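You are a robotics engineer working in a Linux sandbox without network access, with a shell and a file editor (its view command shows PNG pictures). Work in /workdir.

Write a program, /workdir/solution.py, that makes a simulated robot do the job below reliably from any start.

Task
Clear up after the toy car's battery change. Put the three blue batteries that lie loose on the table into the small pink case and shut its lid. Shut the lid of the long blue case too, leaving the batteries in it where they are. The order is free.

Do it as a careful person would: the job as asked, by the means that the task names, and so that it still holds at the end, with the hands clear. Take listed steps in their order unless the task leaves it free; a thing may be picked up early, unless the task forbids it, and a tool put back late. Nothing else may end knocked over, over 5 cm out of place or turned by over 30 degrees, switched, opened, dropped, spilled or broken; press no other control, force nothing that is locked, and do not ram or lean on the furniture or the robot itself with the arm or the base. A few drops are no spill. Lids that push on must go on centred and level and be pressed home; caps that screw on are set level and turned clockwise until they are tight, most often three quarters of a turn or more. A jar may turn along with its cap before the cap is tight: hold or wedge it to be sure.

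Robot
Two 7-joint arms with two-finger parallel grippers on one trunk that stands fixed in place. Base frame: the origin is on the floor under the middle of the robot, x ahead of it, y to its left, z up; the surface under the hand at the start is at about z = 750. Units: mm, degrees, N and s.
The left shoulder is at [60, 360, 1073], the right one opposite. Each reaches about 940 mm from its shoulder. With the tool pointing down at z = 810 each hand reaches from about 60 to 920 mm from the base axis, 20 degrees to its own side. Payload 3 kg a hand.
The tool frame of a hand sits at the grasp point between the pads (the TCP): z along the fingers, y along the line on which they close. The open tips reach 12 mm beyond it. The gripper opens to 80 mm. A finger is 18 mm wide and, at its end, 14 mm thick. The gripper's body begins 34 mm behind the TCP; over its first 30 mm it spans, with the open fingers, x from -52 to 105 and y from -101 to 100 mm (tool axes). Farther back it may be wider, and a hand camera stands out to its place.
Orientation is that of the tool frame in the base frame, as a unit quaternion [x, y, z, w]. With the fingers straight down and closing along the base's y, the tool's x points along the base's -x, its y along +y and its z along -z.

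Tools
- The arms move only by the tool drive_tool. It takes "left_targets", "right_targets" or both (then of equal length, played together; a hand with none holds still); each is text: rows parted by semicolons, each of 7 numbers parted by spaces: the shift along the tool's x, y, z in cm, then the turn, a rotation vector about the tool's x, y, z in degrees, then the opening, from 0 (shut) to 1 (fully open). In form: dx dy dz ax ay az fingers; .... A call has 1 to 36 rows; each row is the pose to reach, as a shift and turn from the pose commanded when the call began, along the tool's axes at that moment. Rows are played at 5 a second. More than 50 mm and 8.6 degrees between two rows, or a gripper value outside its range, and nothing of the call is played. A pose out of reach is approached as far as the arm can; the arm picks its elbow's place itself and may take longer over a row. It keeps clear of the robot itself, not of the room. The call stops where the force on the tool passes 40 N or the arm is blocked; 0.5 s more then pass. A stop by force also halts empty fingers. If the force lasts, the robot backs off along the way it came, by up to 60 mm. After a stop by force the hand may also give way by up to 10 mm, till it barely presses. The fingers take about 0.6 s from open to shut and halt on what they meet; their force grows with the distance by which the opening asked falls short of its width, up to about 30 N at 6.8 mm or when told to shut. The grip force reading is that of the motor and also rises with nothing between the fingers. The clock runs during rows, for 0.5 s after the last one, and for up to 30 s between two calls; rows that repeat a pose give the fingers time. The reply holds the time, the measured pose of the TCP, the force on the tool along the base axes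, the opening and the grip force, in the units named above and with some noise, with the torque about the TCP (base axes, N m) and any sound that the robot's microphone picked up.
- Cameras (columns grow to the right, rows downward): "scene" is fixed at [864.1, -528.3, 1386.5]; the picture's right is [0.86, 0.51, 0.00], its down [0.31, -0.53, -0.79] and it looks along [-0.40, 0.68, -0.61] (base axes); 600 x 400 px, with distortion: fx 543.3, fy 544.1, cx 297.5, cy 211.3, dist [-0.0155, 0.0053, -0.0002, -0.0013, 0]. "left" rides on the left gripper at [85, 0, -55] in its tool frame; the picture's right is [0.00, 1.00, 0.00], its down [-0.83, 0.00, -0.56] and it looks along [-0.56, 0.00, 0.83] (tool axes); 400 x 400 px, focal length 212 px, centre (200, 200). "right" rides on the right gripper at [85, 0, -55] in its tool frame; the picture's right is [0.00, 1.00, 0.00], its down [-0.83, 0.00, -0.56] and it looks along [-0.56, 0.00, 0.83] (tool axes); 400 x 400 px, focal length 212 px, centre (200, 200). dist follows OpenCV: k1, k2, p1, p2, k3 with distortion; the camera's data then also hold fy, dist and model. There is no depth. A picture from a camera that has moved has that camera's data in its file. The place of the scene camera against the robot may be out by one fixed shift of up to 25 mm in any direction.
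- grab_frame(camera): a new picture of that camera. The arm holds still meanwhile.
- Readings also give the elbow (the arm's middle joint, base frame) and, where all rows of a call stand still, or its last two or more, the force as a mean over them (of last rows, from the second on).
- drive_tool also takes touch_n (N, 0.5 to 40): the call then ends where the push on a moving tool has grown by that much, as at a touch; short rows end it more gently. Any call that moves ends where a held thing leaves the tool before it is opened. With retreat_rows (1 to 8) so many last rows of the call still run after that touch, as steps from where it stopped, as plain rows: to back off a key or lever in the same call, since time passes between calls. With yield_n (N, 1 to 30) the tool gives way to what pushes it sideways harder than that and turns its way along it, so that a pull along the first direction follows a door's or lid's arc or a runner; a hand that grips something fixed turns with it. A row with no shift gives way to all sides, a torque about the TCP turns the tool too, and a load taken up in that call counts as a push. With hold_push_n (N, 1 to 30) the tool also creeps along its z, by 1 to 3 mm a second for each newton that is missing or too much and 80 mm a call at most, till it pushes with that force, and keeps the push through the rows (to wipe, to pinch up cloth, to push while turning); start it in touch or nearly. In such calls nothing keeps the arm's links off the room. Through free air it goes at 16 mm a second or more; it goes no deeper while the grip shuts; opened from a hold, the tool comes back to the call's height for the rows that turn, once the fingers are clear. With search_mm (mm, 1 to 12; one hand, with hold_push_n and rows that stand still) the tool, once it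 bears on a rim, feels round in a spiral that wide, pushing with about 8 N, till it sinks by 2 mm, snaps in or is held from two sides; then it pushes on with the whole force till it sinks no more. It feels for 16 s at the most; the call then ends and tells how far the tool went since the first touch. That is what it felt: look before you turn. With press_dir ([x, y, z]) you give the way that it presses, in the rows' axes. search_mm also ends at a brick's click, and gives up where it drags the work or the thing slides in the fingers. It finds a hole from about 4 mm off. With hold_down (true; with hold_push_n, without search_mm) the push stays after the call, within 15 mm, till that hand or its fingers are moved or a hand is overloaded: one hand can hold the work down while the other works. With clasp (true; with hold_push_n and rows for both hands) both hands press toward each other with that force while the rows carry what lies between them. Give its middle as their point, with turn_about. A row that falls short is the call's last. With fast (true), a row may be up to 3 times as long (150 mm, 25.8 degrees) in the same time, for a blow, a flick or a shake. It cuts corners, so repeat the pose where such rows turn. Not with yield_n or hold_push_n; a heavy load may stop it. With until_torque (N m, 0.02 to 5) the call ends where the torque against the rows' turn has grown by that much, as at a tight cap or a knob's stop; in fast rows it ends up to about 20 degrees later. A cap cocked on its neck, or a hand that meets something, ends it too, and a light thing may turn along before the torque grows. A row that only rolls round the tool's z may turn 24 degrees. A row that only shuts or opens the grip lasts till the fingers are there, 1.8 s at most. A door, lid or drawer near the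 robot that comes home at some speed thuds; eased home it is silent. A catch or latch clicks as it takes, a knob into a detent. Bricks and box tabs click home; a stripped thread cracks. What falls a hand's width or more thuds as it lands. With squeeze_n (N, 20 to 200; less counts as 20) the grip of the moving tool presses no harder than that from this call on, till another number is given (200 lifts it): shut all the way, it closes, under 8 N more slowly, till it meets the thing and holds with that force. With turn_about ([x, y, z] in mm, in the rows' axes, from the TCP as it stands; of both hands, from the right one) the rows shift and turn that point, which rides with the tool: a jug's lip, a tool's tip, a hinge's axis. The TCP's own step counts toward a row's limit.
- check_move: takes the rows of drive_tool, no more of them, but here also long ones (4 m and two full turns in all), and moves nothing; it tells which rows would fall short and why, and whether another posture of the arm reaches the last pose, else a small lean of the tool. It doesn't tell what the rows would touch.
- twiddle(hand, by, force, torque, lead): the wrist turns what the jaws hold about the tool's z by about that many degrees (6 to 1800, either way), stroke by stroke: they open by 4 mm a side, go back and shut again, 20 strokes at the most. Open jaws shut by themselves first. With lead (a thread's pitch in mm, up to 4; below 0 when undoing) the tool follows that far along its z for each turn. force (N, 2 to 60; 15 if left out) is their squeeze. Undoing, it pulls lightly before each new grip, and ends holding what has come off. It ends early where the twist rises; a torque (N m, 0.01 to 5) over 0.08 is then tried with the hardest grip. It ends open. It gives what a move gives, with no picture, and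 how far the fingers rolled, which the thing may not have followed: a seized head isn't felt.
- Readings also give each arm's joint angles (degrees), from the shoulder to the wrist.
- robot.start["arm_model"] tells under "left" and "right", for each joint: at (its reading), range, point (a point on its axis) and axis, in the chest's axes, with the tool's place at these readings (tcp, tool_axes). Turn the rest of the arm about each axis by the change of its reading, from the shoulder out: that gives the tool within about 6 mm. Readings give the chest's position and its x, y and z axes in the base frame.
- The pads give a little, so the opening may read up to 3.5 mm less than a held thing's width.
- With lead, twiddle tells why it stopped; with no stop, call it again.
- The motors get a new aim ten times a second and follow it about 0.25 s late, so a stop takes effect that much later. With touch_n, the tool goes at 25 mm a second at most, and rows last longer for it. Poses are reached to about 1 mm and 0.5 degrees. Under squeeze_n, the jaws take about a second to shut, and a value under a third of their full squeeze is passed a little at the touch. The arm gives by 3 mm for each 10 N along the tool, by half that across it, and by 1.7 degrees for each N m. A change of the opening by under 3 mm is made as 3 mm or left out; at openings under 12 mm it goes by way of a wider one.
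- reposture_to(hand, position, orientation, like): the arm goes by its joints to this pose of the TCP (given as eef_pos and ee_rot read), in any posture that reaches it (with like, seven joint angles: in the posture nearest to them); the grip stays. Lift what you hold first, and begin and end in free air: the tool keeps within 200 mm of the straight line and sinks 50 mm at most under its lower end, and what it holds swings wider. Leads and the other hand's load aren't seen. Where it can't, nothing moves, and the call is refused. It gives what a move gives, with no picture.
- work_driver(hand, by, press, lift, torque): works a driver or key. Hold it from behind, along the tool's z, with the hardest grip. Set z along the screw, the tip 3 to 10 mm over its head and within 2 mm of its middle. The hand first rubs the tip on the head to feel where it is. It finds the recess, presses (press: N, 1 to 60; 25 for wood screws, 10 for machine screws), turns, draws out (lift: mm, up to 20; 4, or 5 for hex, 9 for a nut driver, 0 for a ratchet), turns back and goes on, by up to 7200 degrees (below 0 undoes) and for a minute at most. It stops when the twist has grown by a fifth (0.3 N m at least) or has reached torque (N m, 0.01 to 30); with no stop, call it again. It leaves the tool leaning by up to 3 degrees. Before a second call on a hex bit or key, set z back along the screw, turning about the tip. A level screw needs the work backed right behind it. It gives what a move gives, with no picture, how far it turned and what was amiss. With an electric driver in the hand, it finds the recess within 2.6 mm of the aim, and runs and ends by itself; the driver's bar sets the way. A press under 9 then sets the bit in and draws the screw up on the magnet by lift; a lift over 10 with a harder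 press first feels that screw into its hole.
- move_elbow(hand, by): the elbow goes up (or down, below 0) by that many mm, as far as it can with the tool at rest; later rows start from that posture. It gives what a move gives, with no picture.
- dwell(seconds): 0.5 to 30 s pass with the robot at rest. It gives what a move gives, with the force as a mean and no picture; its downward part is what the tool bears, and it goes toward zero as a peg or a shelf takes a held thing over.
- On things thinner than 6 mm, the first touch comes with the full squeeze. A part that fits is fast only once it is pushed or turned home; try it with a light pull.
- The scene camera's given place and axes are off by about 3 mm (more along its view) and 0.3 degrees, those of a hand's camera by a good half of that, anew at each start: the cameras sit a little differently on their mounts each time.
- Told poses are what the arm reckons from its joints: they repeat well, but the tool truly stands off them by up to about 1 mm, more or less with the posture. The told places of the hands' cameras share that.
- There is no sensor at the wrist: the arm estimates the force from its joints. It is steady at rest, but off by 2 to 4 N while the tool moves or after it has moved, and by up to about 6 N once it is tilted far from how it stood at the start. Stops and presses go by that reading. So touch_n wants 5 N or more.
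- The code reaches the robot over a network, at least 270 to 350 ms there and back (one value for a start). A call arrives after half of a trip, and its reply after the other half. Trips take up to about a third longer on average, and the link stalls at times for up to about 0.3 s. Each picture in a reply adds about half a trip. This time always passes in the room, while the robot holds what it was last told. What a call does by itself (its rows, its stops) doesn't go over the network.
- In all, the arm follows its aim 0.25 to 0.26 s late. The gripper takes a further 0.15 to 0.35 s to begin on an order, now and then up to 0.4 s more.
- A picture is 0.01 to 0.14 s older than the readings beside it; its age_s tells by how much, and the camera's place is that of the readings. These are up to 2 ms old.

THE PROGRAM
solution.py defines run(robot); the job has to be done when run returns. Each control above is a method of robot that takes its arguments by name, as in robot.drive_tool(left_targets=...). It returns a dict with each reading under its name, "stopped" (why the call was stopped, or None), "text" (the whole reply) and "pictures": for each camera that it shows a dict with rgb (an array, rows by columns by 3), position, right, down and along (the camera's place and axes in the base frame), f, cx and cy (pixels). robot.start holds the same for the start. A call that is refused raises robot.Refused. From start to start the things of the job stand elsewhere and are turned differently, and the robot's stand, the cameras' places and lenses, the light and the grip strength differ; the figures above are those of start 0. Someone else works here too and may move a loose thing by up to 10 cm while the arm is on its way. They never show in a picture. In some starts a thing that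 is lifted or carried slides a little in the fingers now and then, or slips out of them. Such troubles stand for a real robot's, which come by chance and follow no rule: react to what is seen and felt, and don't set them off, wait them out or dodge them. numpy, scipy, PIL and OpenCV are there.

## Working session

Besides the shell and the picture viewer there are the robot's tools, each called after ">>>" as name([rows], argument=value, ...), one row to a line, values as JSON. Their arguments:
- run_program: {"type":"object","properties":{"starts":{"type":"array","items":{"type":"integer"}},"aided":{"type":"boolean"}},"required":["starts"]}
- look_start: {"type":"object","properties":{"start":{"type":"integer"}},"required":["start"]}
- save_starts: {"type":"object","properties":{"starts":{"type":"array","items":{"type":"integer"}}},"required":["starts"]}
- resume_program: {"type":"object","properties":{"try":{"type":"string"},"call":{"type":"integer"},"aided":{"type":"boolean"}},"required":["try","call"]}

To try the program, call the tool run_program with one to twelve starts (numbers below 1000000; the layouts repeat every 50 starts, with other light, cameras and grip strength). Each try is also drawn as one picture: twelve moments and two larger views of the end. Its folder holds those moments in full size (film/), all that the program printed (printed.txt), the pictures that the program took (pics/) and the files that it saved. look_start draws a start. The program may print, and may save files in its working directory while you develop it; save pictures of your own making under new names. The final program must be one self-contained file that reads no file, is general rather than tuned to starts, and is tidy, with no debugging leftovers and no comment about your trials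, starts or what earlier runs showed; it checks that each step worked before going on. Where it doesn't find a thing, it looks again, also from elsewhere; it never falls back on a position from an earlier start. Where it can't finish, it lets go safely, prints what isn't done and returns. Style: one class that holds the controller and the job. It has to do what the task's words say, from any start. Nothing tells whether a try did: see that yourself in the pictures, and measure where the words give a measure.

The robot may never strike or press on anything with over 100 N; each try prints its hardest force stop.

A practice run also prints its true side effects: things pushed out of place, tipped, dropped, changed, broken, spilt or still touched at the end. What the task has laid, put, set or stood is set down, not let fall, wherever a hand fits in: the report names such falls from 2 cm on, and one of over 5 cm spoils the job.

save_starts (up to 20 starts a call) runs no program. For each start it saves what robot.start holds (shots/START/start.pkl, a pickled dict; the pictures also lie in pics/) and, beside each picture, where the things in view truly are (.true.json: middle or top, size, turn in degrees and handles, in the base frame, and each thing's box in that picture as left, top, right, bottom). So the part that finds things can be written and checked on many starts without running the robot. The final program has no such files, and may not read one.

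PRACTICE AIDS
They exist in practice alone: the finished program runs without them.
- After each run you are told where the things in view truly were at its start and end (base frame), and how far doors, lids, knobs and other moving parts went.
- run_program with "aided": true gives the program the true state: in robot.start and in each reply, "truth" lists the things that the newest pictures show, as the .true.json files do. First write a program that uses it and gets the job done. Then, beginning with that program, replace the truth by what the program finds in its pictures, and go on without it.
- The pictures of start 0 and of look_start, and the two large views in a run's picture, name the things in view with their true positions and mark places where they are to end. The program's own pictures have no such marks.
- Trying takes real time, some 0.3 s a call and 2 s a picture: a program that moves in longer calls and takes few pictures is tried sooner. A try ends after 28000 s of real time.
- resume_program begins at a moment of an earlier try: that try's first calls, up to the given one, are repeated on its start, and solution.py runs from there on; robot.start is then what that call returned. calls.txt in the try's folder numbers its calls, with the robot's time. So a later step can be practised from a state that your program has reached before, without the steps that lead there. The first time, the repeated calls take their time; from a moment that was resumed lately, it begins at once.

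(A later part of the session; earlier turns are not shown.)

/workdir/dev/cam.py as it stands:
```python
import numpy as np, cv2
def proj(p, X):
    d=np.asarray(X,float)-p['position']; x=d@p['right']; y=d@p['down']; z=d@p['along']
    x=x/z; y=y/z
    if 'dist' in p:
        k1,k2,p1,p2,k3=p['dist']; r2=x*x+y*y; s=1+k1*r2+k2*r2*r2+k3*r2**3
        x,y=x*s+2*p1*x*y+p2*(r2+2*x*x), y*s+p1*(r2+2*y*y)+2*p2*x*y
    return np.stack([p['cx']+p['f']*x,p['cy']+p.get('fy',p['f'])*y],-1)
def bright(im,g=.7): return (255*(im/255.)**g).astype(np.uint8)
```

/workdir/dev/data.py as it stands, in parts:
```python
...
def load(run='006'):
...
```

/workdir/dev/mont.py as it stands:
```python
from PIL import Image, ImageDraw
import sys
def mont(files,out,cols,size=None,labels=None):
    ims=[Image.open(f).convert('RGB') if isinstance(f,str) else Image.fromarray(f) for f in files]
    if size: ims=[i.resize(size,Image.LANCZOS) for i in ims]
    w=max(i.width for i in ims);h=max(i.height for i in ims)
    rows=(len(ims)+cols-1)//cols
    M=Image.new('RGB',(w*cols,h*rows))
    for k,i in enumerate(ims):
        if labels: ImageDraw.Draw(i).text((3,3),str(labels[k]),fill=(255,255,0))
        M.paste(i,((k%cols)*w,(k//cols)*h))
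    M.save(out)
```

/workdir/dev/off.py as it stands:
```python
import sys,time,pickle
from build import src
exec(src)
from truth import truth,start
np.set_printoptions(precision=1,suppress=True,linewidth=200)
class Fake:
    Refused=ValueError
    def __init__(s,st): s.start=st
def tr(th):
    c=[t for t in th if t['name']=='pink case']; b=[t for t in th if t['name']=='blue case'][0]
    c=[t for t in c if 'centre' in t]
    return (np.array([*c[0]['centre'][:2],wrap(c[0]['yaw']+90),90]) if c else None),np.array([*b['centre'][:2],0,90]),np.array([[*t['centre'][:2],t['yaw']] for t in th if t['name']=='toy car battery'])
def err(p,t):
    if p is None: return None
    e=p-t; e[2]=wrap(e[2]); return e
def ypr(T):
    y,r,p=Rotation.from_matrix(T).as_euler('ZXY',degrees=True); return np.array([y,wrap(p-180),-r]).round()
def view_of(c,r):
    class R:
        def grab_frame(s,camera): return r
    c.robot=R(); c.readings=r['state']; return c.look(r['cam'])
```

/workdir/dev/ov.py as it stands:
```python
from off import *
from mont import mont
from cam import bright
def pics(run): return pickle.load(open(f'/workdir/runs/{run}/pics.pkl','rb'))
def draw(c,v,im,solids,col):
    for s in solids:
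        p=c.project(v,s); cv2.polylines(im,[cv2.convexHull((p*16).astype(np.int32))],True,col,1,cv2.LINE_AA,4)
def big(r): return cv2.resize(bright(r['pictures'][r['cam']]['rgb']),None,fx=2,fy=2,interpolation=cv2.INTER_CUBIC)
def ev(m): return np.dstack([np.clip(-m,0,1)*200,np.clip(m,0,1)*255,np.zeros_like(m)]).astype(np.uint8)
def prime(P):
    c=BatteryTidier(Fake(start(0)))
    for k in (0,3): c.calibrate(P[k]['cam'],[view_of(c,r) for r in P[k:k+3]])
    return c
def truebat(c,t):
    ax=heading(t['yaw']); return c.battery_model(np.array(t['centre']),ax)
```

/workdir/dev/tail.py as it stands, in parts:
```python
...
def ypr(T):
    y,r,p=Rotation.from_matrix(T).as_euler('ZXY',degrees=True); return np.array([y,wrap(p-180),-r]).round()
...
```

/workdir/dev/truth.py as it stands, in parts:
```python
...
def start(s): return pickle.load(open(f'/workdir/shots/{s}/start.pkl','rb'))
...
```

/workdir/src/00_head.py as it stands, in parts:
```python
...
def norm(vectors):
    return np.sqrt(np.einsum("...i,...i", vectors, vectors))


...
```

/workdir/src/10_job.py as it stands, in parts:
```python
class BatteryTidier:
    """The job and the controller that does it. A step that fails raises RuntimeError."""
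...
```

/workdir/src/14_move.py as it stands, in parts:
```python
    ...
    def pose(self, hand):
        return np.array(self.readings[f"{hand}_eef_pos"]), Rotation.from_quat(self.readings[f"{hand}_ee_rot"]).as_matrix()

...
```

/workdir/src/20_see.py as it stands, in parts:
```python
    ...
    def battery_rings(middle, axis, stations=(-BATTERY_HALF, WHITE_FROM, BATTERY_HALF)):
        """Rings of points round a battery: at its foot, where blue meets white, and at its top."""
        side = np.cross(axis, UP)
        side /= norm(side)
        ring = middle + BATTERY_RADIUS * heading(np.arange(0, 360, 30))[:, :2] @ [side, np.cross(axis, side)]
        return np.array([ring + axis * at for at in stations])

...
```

>>> run_program(starts=[0,3,6,26], aided=true)

```text
start 0: the program ran to its end; ended at 225 s after 86 calls; force stops 0; side effects: none; picture: runs/008_start0/film.png
truly, at the start (base frame, mm): toy car battery middle [763.0, 151.0, 757.0], turned 96.0 degrees; pink case top [563.0, 58.0, 754.0], turned 44.0 degrees; toy car battery middle [604.0, 200.0, 757.0], turned 41.0 degrees; toy car battery middle [733.0, 32.0, 757.0], turned -16.0 degrees; pink case lid middle [528.0, 94.0, 818.0], turned to 90.0 degrees (shut 0.0, open 95.0); blue case lid middle [613.0, -200.0, 808.0], turned to 90.0 degrees (shut 0.0, open 95.0); blue case middle [570.0, -200.0, 760.0], turned -90.0 degrees; pink case middle [563.0, 58.0, 761.0], turned 44.0 degrees; new battery middle [550.0, -134.0, 761.0], turned -88.0 degrees; new battery middle [566.0, -136.0, 761.0], turned -91.0 degrees; new battery middle [583.0, -142.0, 761.0], turned 94.0 degrees; plush bee middle [767.0, 417.0, 778.0]
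truly, at the end (base frame, mm): toy car battery middle [549.0, 36.0, 761.0], turned -46.0 degrees; pink case top [565.0, 57.0, 754.0], turned 44.0 degrees; toy car battery middle [565.0, 53.0, 761.0], turned -46.0 degrees; toy car battery middle [584.0, 72.0, 761.0], turned 134.0 degrees; pink case lid middle [566.0, 56.0, 777.0], turned to -0.0 degrees (shut 0.0, open 95.0); blue case lid middle [570.0, -200.0, 775.0], turned to -0.0 degrees (shut 0.0, open 95.0)
truly, parts that move: pink case lid turns from 0 (shut) to 95 (open) degrees: 90 at the start, -0 to 90 on the way, -0 at the end; blue case lid turns from 0 (shut) to 95 (open) degrees: 90 at the start, -0 to 90 on the way, -0 at the end; reverse button slides from 0 (shut) to 2 (open) mm: -0 at the start, -0 to -0 on the way, -0 at the end; forward button slides from 0 (shut) to 2 (open) mm: -0 at the start, -0 to -0 on the way, -0 at the end; front wheel pair turns from 0 (shut) to 360 (open) degrees: -0 at the start, -0 to -0 on the way, -0 at the end; rear wheel pair turns from 0 (shut) to 360 (open) degrees: -0 at the start, -0 to -0 on the way, -0 at the end; test button slides from 0 (shut) to 3 (open) mm: -0 at the start, -0 to -0 on the way, -0 at the end; clear case lid turns from 0 (shut) to 95 (open) degrees: -0 at the start, -0 to -0 on the way, -0 at the end
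Done: batteries packed, both lids shut.

start 3: the program ran to its end; ended at 315 s after 110 calls; force stops 0; side effects: none; picture: runs/008_start3/film.png
truly, at the start (base frame, mm): toy car battery middle [533.0, 10.0, 757.0], turned -26.0 degrees; pink case top [706.0, 100.0, 754.0], turned 11.0 degrees; toy car battery middle [672.0, 224.0, 757.0], turned 10.0 degrees; toy car battery middle [580.0, 164.0, 757.0], turned -21.0 degrees; pink case lid middle [697.0, 149.0, 818.0], turned to 90.0 degrees (shut 0.0, open 95.0); blue case lid middle [713.0, -250.0, 808.0], turned to 90.0 degrees (shut 0.0, open 95.0); new battery middle [650.0, -184.0, 761.0], turned -88.0 degrees; new battery middle [666.0, -186.0, 761.0], turned -91.0 degrees; blue case middle [670.0, -250.0, 760.0], turned -90.0 degrees; new battery middle [683.0, -192.0, 761.0], turned 94.0 degrees; rear wheel pair middle [805.0, -320.0, 764.0], turned to -0.0 degrees (shut 0.0, open 360.0); pink case middle [706.0, 100.0, 761.0], turned 11.0 degrees; radio car middle [860.0, -320.0, 778.0], turned -90.0 degrees; front wheel pair middle [917.0, -320.0, 764.0], turned to -0.0 degrees (shut 0.0, open 360.0)
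truly, at the end (base frame, mm): toy car battery middle [680.0, 91.0, 761.0], turned -80.0 degrees; pink case top [706.0, 100.0, 754.0], turned 11.0 degrees; toy car battery middle [706.0, 102.0, 761.0], turned 101.0 degrees; toy car battery middle [729.0, 99.0, 761.0], turned 102.0 degrees; pink case lid middle [706.0, 99.0, 777.0], turned to -0.0 degrees (shut 0.0, open 95.0); blue case lid middle [670.0, -250.0, 775.0], turned to -0.0 degrees (shut 0.0, open 95.0)
truly, parts that move: pink case lid turns from 0 (shut) to 95 (open) degrees: 90 at the start, -0 to 90 on the way, -0 at the end; blue case lid turns from 0 (shut) to 95 (open) degrees: 90 at the start, -0 to 90 on the way, -0 at the end; rear wheel pair turns from 0 (shut) to 360 (open) degrees: -0 at the start, -0 to -0 on the way, -0 at the end; front wheel pair turns from 0 (shut) to 360 (open) degrees: -0 at the start, -0 to -0 on the way, -0 at the end
Could not put the battery down: the battery or a finger came to rest too high
Done: batteries packed, both lids shut.

start 6: the program ran to its end; ended at 270 s after 104 calls; force stops 0; side effects: none; picture: runs/008_start6/film.png
truly, at the start (base frame, mm): toy car battery middle [808.0, 203.0, 757.0], turned 37.0 degrees; pink case top [738.0, 94.0, 754.0], turned -171.0 degrees; toy car battery middle [937.0, 217.0, 757.0], turned -65.0 degrees; toy car battery middle [545.0, 41.0, 757.0], turned -81.0 degrees; pink case lid middle [746.0, 45.0, 818.0], turned to 90.0 degrees (shut 0.0, open 95.0); blue case lid middle [713.0, -200.0, 808.0], turned to 90.0 degrees (shut 0.0, open 95.0); new battery middle [650.0, -134.0, 761.0], turned -88.0 degrees; new battery middle [666.0, -136.0, 761.0], turned -91.0 degrees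; new battery middle [683.0, -142.0, 761.0], turned 94.0 degrees; blue case middle [670.0, -200.0, 760.0], turned -90.0 degrees; pink case middle [738.0, 94.0, 761.0], turned -171.0 degrees
truly, at the end (base frame, mm): toy car battery middle [762.0, 100.0, 761.0], turned -80.0 degrees; pink case top [738.0, 94.0, 754.0], turned -171.0 degrees; toy car battery middle [733.0, 100.0, 761.0], turned 100.0 degrees; toy car battery middle [710.0, 91.0, 761.0], turned -80.0 degrees; pink case lid middle [738.0, 95.0, 777.0], turned to -0.0 degrees (shut 0.0, open 95.0); blue case lid middle [669.0, -200.0, 775.0], turned to -0.0 degrees (shut 0.0, open 95.0)
truly, parts that move: pink case lid turns from 0 (shut) to 95 (open) degrees: 90 at the start, -0 to 90 on the way, -0 at the end; blue case lid turns from 0 (shut) to 95 (open) degrees: 90 at the start, -0 to 90 on the way, -0 at the end; reverse button slides from 0 (shut) to 2 (open) mm: -0 at the start, -0 to -0 on the way, -0 at the end; rear wheel pair turns from 0 (shut) to 360 (open) degrees: -0 at the start, -0 to -0 on the way, -0 at the end; front wheel pair turns from 0 (shut) to 360 (open) degrees: -0 at the start, -0 to -0 on the way, -0 at the end; test button slides from 0 (shut) to 3 (open) mm: -0 at the start, -0 to -0 on the way, -0 at the end; clear case lid turns from 0 (shut) to 95 (open) degrees: -0 at the start, -0 to -0 on the way, -0 at the end; forward button slides from 0 (shut) to 2 (open) mm: -0 at the start, -0 to -0 on the way, -0 at the end
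Done: batteries packed, both lids shut.

start 26: the program ran to its end; ended at 488 s after 154 calls; force stops 0; side effects: old cell is still touched; picture: runs/008_start26/film.png
truly, at the start (base frame, mm): toy car battery middle [861.0, 47.0, 757.0], turned 159.0 degrees; pink case top [745.0, -210.0, 754.0], turned 155.0 degrees; toy car battery middle [710.0, -85.0, 757.0], turned -61.0 degrees; toy car battery middle [770.0, 170.0, 757.0], turned -137.0 degrees; pink case lid middle [724.0, -255.0, 818.0], turned to 90.0 degrees (shut 0.0, open 95.0); blue case lid middle [663.0, -300.0, 808.0], turned to 90.0 degrees (shut 0.0, open 95.0); blue case middle [620.0, -300.0, 760.0], turned -90.0 degrees; new battery middle [600.0, -234.0, 761.0], turned -88.0 degrees; new battery middle [616.0, -236.0, 761.0], turned -91.0 degrees; new battery middle [633.0, -242.0, 761.0], turned 94.0 degrees; pink case middle [745.0, -210.0, 761.0], turned 155.0 degrees; plush bee middle [817.0, 317.0, 778.0]
truly, at the end (base frame, mm): toy car battery middle [376.0, -449.0, 1105.0], turned -180.0 degrees; pink case top [748.0, -210.0, 754.0], turned 155.0 degrees; toy car battery middle [727.0, -199.0, 761.0], turned -133.0 degrees; toy car battery middle [771.0, -213.0, 761.0], turned 80.0 degrees; pink case lid middle [727.0, -255.0, 818.0], turned to 90.1 degrees (shut 0.0, open 95.0); blue case lid middle [620.0, -300.0, 775.0], turned to -0.0 degrees (shut 0.0, open 95.0)
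truly, parts that move: pink case lid turns from 0 (shut) to 95 (open) degrees: 90 at the start, 90 to 90.1 on the way, 90.1 at the end; blue case lid turns from 0 (shut) to 95 (open) degrees: 90 at the start, -0 to 90 on the way, -0 at the end; forward button slides from 0 (shut) to 2 (open) mm: -0 at the start, -0 to -0 on the way, -0 at the end; front wheel pair turns from 0 (shut) to 360 (open) degrees: -0 at the start, -0 to -0 on the way, -0 at the end; rear wheel pair turns from 0 (shut) to 360 (open) degrees: -0 at the start, -0 to -0 on the way, -0 at the end; clear case lid turns from 0 (shut) to 95 (open) degrees: -0 at the start, -0 to -0 on the way, -0 at the end; reverse button slides from 0 (shut) to 2 (open) mm: -0 at the start, -0 to -0 on the way, -0 at the end; test button slides from 0 (shut) to 3 (open) mm: -0 at the start, -0 to -0 on the way, -0 at the end
Could not put the battery down: the battery or a finger came to rest too high
Could not put the battery down: the battery or a finger came to rest too high
Could not put the battery down: the battery or a finger came to rest too high
Could not put the battery down: the battery or a finger came to rest too high
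Could not put the battery down: the battery or a finger came to rest too high
Could not put the battery back on the table: things are not where they were last seen
Not done: the pink case is not shut; only 2 of 3 batteries are in the pink case
```

```bash
cd /workdir/dev; cat > lg <<'EOF'
#!/bin/bash
# lg run pattern before after
f=/workdir/runs/$1/log.txt
sed 's/ J \[[^]]*\]//; s/stopped in row \([0-9]*\).*/STOP\1/; s/  */ /g; s/\. / /g; s/\.\]/]/g' $f | grep -v '^ travel' | grep -E -B${3:-0} -A${4:-0} "$2" | cut -c1-${W:-210}
EOF
chmod +x lg; ./lg 008_start3 '!!' 12 0; echo; ./lg 008_start26 'PLAN|STOP|!!|packed \[.*packedx'
```

```text
#83 repos r 244.9 [698.3, 93.4, 937.8] [101 -15 6] F [-0.3, 0.0, 0.9] w 13.2 
#84 pic26 right
 grip [-0.2 -0 7.3] slide -1.0 tilt 5 true [ 0.4 -0.3 7 ] 6
 refit pink [705.6 101 100.6 90 ] true [706 100 101 90] match 0.86
 loose packed [680.4 90.9 279.7] [728.6 98 102.4] 0.96/0.99 0.98/0.98 true [681 91 761 -80 1] [699 95 931 101 6] [729 99 761 102 8]
#85 drive r 251.4 [699.4, 91.9, 835.4] [101 -15 6] F [0.6, -0.4, 2.3] w 13.2 
#86 pic27 right
 grip [-0.2 -0 7.3] slide -1.0 tilt 5 true [-0.2 0.8 7.7] 6
 refit pink [705.5 101.2 100.4 90 ] true [706 100 101 90] match 0.79
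 loose packed [680.1 91.4 280.1] [728.7 98.4 102.9] 0.87/0.89 0.91/0.94 true [681 91 761 -80 1] [699 94 828 101 6] [729 99 761 102 8]
#87 drive r 256.3 [699.2, 92.9, 784.3] [100 -15 6] F [-0.5, -1.0, 0.3] w 13.2 STOP10
#88 drive r 259.1 [698.7, 93.3, 938.1] [100 -15 6] F [-0.2, -0.9, -0.2] w 13.2 
!! put the battery down RuntimeError('the battery or a finger came to rest too high')

 PLAN right [ 701.7 -301.2 839 ] [60 0 -0] cost 0.8 open 0 drop 0.0 cpu 0.1
--
 PLAN right [709 -83.8 765.2] [-60 -10 -0] cost 0.1 open 32 drop 0.0 cpu 15.1
--
 PLAN right [ 727.2 -194.9 772.7] [-131 -20 -12] cost 4.8 open 14 drop 4.0 pink cpu 15.3
--
 PLAN left [769.3 169.2 765.2] [ 43 -10 0] cost 3.5 open 32 drop 0.0 cpu 9.5
--
 PLAN left [541.3 -0.8 764.8] [150 -10 -0] cost 0.1 open 14 drop 0.0 None cpu 0.3
--
 PLAN right [539.1 -2.9 765.2] [150 -10 -0] cost 0.5 open 32 drop 0.0 cpu 10.0
--
 PLAN right [ 770 -214 771.7] [-99 -5 6] cost 5.9 open 14 drop 2.2 pink cpu 9.9
--
#71 drive r 258.6 [770.6, -212.9, 772.6] [-99 -5 6] F [-0.3, 1.0, 2.1] w 13.0 STOP12
--
 PLAN left [856.3 48.4 766.8] [159 40 -0] cost 5.4 open 32 drop 0.0 cpu 1.1
--
 PLAN left [504 -2.3 766.1] [-30 40 -0] cost 0.2 open 14 drop 0.0 None cpu 0.4
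--
#88 drive l 309.4 [504.6, -3.0, 767.0] [-30 40 0] F [2.3, -0.4, -1.7] w 13.2 STOP12
--
 PLAN right [500.9 -0.8 765.2] [150 -10 -0] cost 0.5 open 32 drop 0.0 cpu 1.3
--
 PLAN right [ 739.6 -207.5 773.7] [-131 -15 -18] cost 8.6 open 14 drop 5.1 pink cpu 0.8
--
#105 drive r 355.2 [740.9, -206.8, 788.0] [-131 -15 -18] F [-0.4, -0.5, -2.3] w 13.2 STOP9
--
!! put the battery down RuntimeError('the battery or a finger came to rest too high')
--
 PLAN right [ 742.2 -202.6 773.7] [-131 -15 -18] cost 9.6 open 14 drop 5.1 pink cpu 1.1
--
#111 drive r 372.0 [742.1, -202.2, 787.5] [-131 -15 -18] F [-0.2, -0.3, -1.4] w 13.2 STOP9
--
!! put the battery down RuntimeError('the battery or a finger came to rest too high')
--
 PLAN right [ 753.8 -209 771.5] [-99 -10 12] cost 8.9 open 14 drop 2.4 pink cpu 1.2
--
 PLAN right [ 737.4 -210 778 ] [-131 -30 -18] cost 10.4 open 14 drop 7.8 pink cpu 0.6
--
#119 drive r 406.7 [737.8, -209.7, 789.1] [-131 -30 -18] F [-0.3, 0.6, -1.4] w 13.0 STOP9
--
!! put the battery down RuntimeError('the battery or a finger came to rest too high')
--
 PLAN right [ 736.4 -211.2 774.1] [-131 -20 -18] cost 11.8 open 14 drop 4.5 pink cpu 0.7
--
#125 drive r 423.1 [736.9, -210.6, 788.5] [-131 -20 -18] F [0.4, 0.3, -1.5] w 13.0 STOP9
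--
!! put the battery down RuntimeError('the battery or a finger came to rest too high')
--
 PLAN right [ 742 -204.9 775.3] [-123 -15 -24] cost 13.5 open 14 drop 6.3 pink cpu 0.9
--
 PLAN right [ 733.9 -214.2 777.1] [-131 -25 -18] cost 12.3 open 14 drop 5.9 pink cpu 0.7
--
#133 drive r 442.8 [733.3, -214.6, 788.7] [-131 -25 -18] F [0.4, -0.1, -0.6] w 13.0 STOP8
--
!! put the battery down RuntimeError('the battery or a finger came to rest too high')
--
 PLAN right [530.7 -5.4 765.2] [-150 -10 -0] cost 0.1 open 14 drop 0.0 None cpu 0.2
--
 PLAN right [522 -10.4 765.2] [-150 -10 -0] cost 0.1 open 14 drop 0.0 None cpu 0.2
--
 PLAN right [529.8 -5.9 765.2] [-150 -10 -0] cost 0.1 open 14 drop 0.0 None cpu 0.2
--
 PLAN right [522.9 -9.9 765.2] [-150 -10 -0] cost 0.1 open 14 drop 0.0 None cpu 0.2
--
 PLAN right [530.7 -5.4 765.2] [-150 -10 -0] cost 0.1 open 14 drop 0.0 None cpu 0.2
--
!! put the battery back on the table RuntimeError('things are not where they were last seen')
```

```bash
cd /workdir/dev; ./lg 008_start26 'grip ' | tail -22; python - <<'EOF'
from ov import *
P=pics('008_start26'); c=prime(P); out=[]
idx=[i for i,r in enumerate(P) if r['grip']][-22:]
for i in [idx[k] for k in (0,4,8,12,16,20)]:
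    r=P[i]; c.grip=None; v=view_of(c,r); im=big(r); p,T=c.pose(r['cam']); g=r['grip']
    draw(c,v,im,[c.battery_rings(p+T@g.middle,T@g.axis)[k] for k in range(3)],(255,0,0))
    w=np.s_[380:680,270:530]
    out+=[im[w],ev(v.maps['label'])[w]]
mont(out,'m1.png',6)
EOF
```

```text
--
 grip [7.1 0 7.1] slide 5.0 tilt -4 true [ 2.8 -1.3 12.6] 32
--
 grip [12 0 6.2] slide -3.0 tilt -14 true [ 2 -0.5 11.6] 29
--
 grip [12 0 6.2] slide -1.0 tilt -14 true [ 2.8 -0.8 12 ] 29
--
 grip [12 0 6.2] slide -4.0 tilt -0 true [ 2.5 -1.1 11.8] 7
--
 grip [12 0 6.2] slide 10.0 tilt 0 true [ 2.8 -0.9 14.1] 11
--
 grip [21.9 0 4.5] slide -9.0 tilt 0 true [ 2.4 -0.1 14.3] 11
--
 grip [13 0 6] slide -1.0 tilt -0 true [ 2.6 -0.6 14.2] 11
--
 grip [13 0 6] slide 8.0 tilt 0 true [ 2.4 -1 14.2] 11
--
 grip [20.9 0 4.6] slide -9.0 tilt -0 true [ 3 -0.7 14.3] 13
--
 grip [12 0 6.2] slide 1.0 tilt -0 true [ 2.5 -0.6 14.9] 13
--
 grip [12 0 6.2] slide 12.0 tilt -0 true [ 3 -0.6 15.1] 13
```

View /workdir/dev/m1.png

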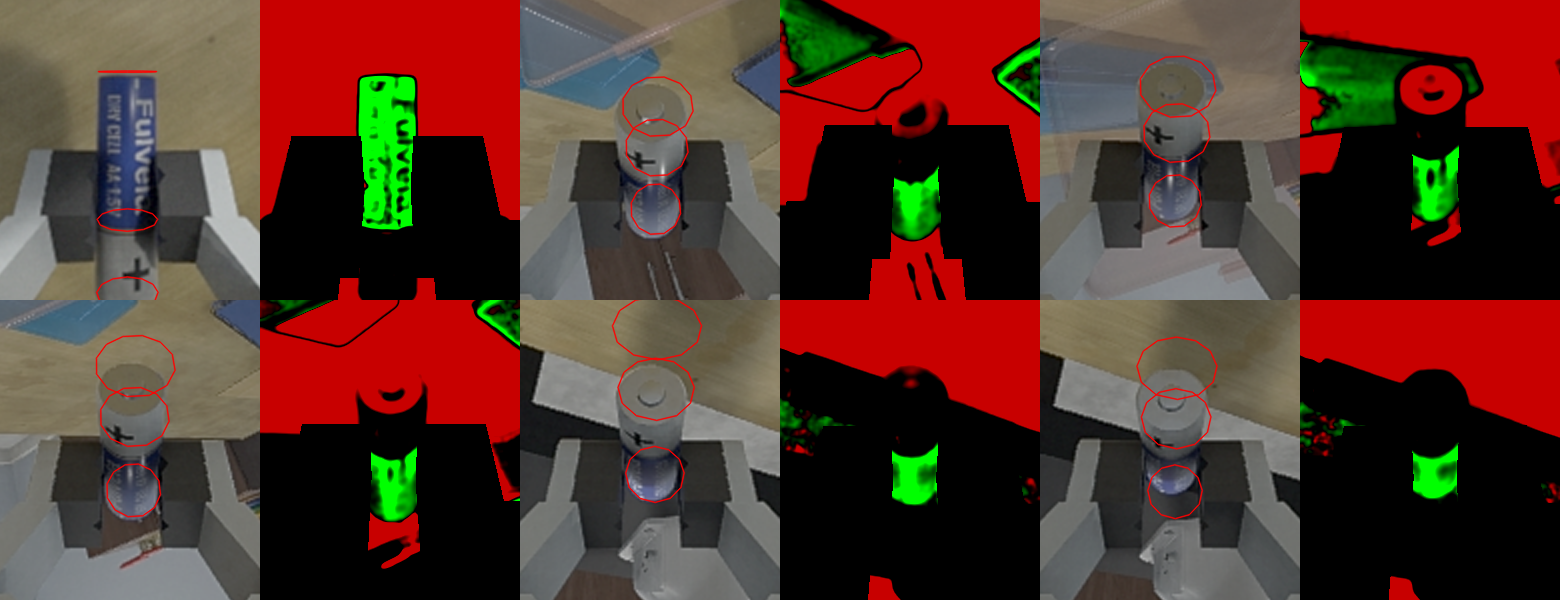

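```bash
cd /workdir/dev; cat > held.py <<'EOF'
from ov import *
for run in sys.argv[1:]:
    P=pics(run); c=BatteryTidier(Fake(start(0))); o=[]; last=None
    for i,r in enumerate(P):
        if not r['grip'] or r['grip'].hand!=r['cam']: last=None; continue
        c.readings=r['state']; p,T=c.pose(r['cam'])
        for t in r['truth']:
            if t['name']=='toy car battery' and norm(np.array(t['centre'])-p)<40:
                m=(t['centre']-p)@T; y=ypr(T)
                o.append(('|| ' if last is None else '')+'%d:t%.0f(%.0f,%.0f)p%d/%d'%(i,r['state']['time_s'],m[0],m[2],y[1],t['tilt'])); last=1
    print(run,' '.join(o))
EOF
python held.py 008_start26 008_start3 008_start6; python - <<'EOF'
import pickle
P=pickle.load(open('/workdir/runs/008_start26/pics.pkl','rb'))
print([t for t in P[-1]['truth'] if t['name']=='toy car battery'])
EOF
```

```text
008_start26 || 11:t118(-0,9)p-20/14 12:t125(-1,8)p-20/15 || 16:t178(-0,8)p-10/1 17:t184(-1,8)p-10/0 || 21:t247(2,8)p-5/33 22:t253(2,9)p-5/33 || 26:t298(-4,10)p40/5 27:t304(-4,10)p40/5 || 31:t344(1,8)p-15/22 32:t351(2,7)p-15/22 33:t360(2,7)p-15/22 34:t367(1,8)p-15/22 35:t384(2,11)p-10/6 36:t395(2,13)p-30/32 37:t402(3,13)p-30/32 38:t412(2,12)p-20/27 39:t418(3,12)p-20/27 40:t428(3,13)p-15/32 41:t432(2,12)p-25/29 42:t438(3,12)p-25/29 43:t448(2,12)p-10/7 44:t454(3,14)p-10/11 45:t459(2,14)p-10/11 46:t461(3,14)p-10/11 47:t468(2,14)p-10/11 48:t472(3,14)p-10/13 49:t474(3,15)p-10/13 50:t480(3,15)p-10/13
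008_start3 || 11:t96(0,7)p-15/6 12:t103(0,8)p-15/5 || 16:t145(-1,8)p-20/15 17:t152(-1,9)p-20/15 || 21:t196(1,8)p0/10 22:t203(0,9)p0/10 || 26:t245(0,7)p-15/6 27:t251(-0,8)p-15/6 28:t261(-0,7)p-20/10 29:t268(-0,7)p-20/10
008_start6 || 11:t90(-2,8)p-15/5 12:t96(-1,8)p-15/5 || 16:t132(-1,8)p-15/5 17:t139(-0,8)p-15/5 || 21:t180(9,19)p40/10 22:t183(8,19)p40/10 23:t189(8,19)p40/10 || 27:t225(-1,9)p-10/5 28:t232(-1,8)p-10/5
[{'name': 'toy car battery', 'centre': [531.0, -4.0, 815.0], 'size': [50.0, 14.0, 14.0], 'yaw': 30.0, 'tilt': 13, 'foot_top_z': [803.0, 828.0]}, {'name': 'toy car battery', 'centre': [727.0, -199.0, 761.0], 'size': [50.0, 14.0, 14.0], 'yaw': -133.0, 'tilt': 7, 'foot_top_z': [753.0, 769.0]}, {'name': 'toy car battery', 'centre': [771.0, -213.0, 761.0], 'size': [50.0, 14.0, 14.0], 'yaw': 80.0, 'tilt': 33, 'foot_top_z': [751.0, 771.0]}]
```

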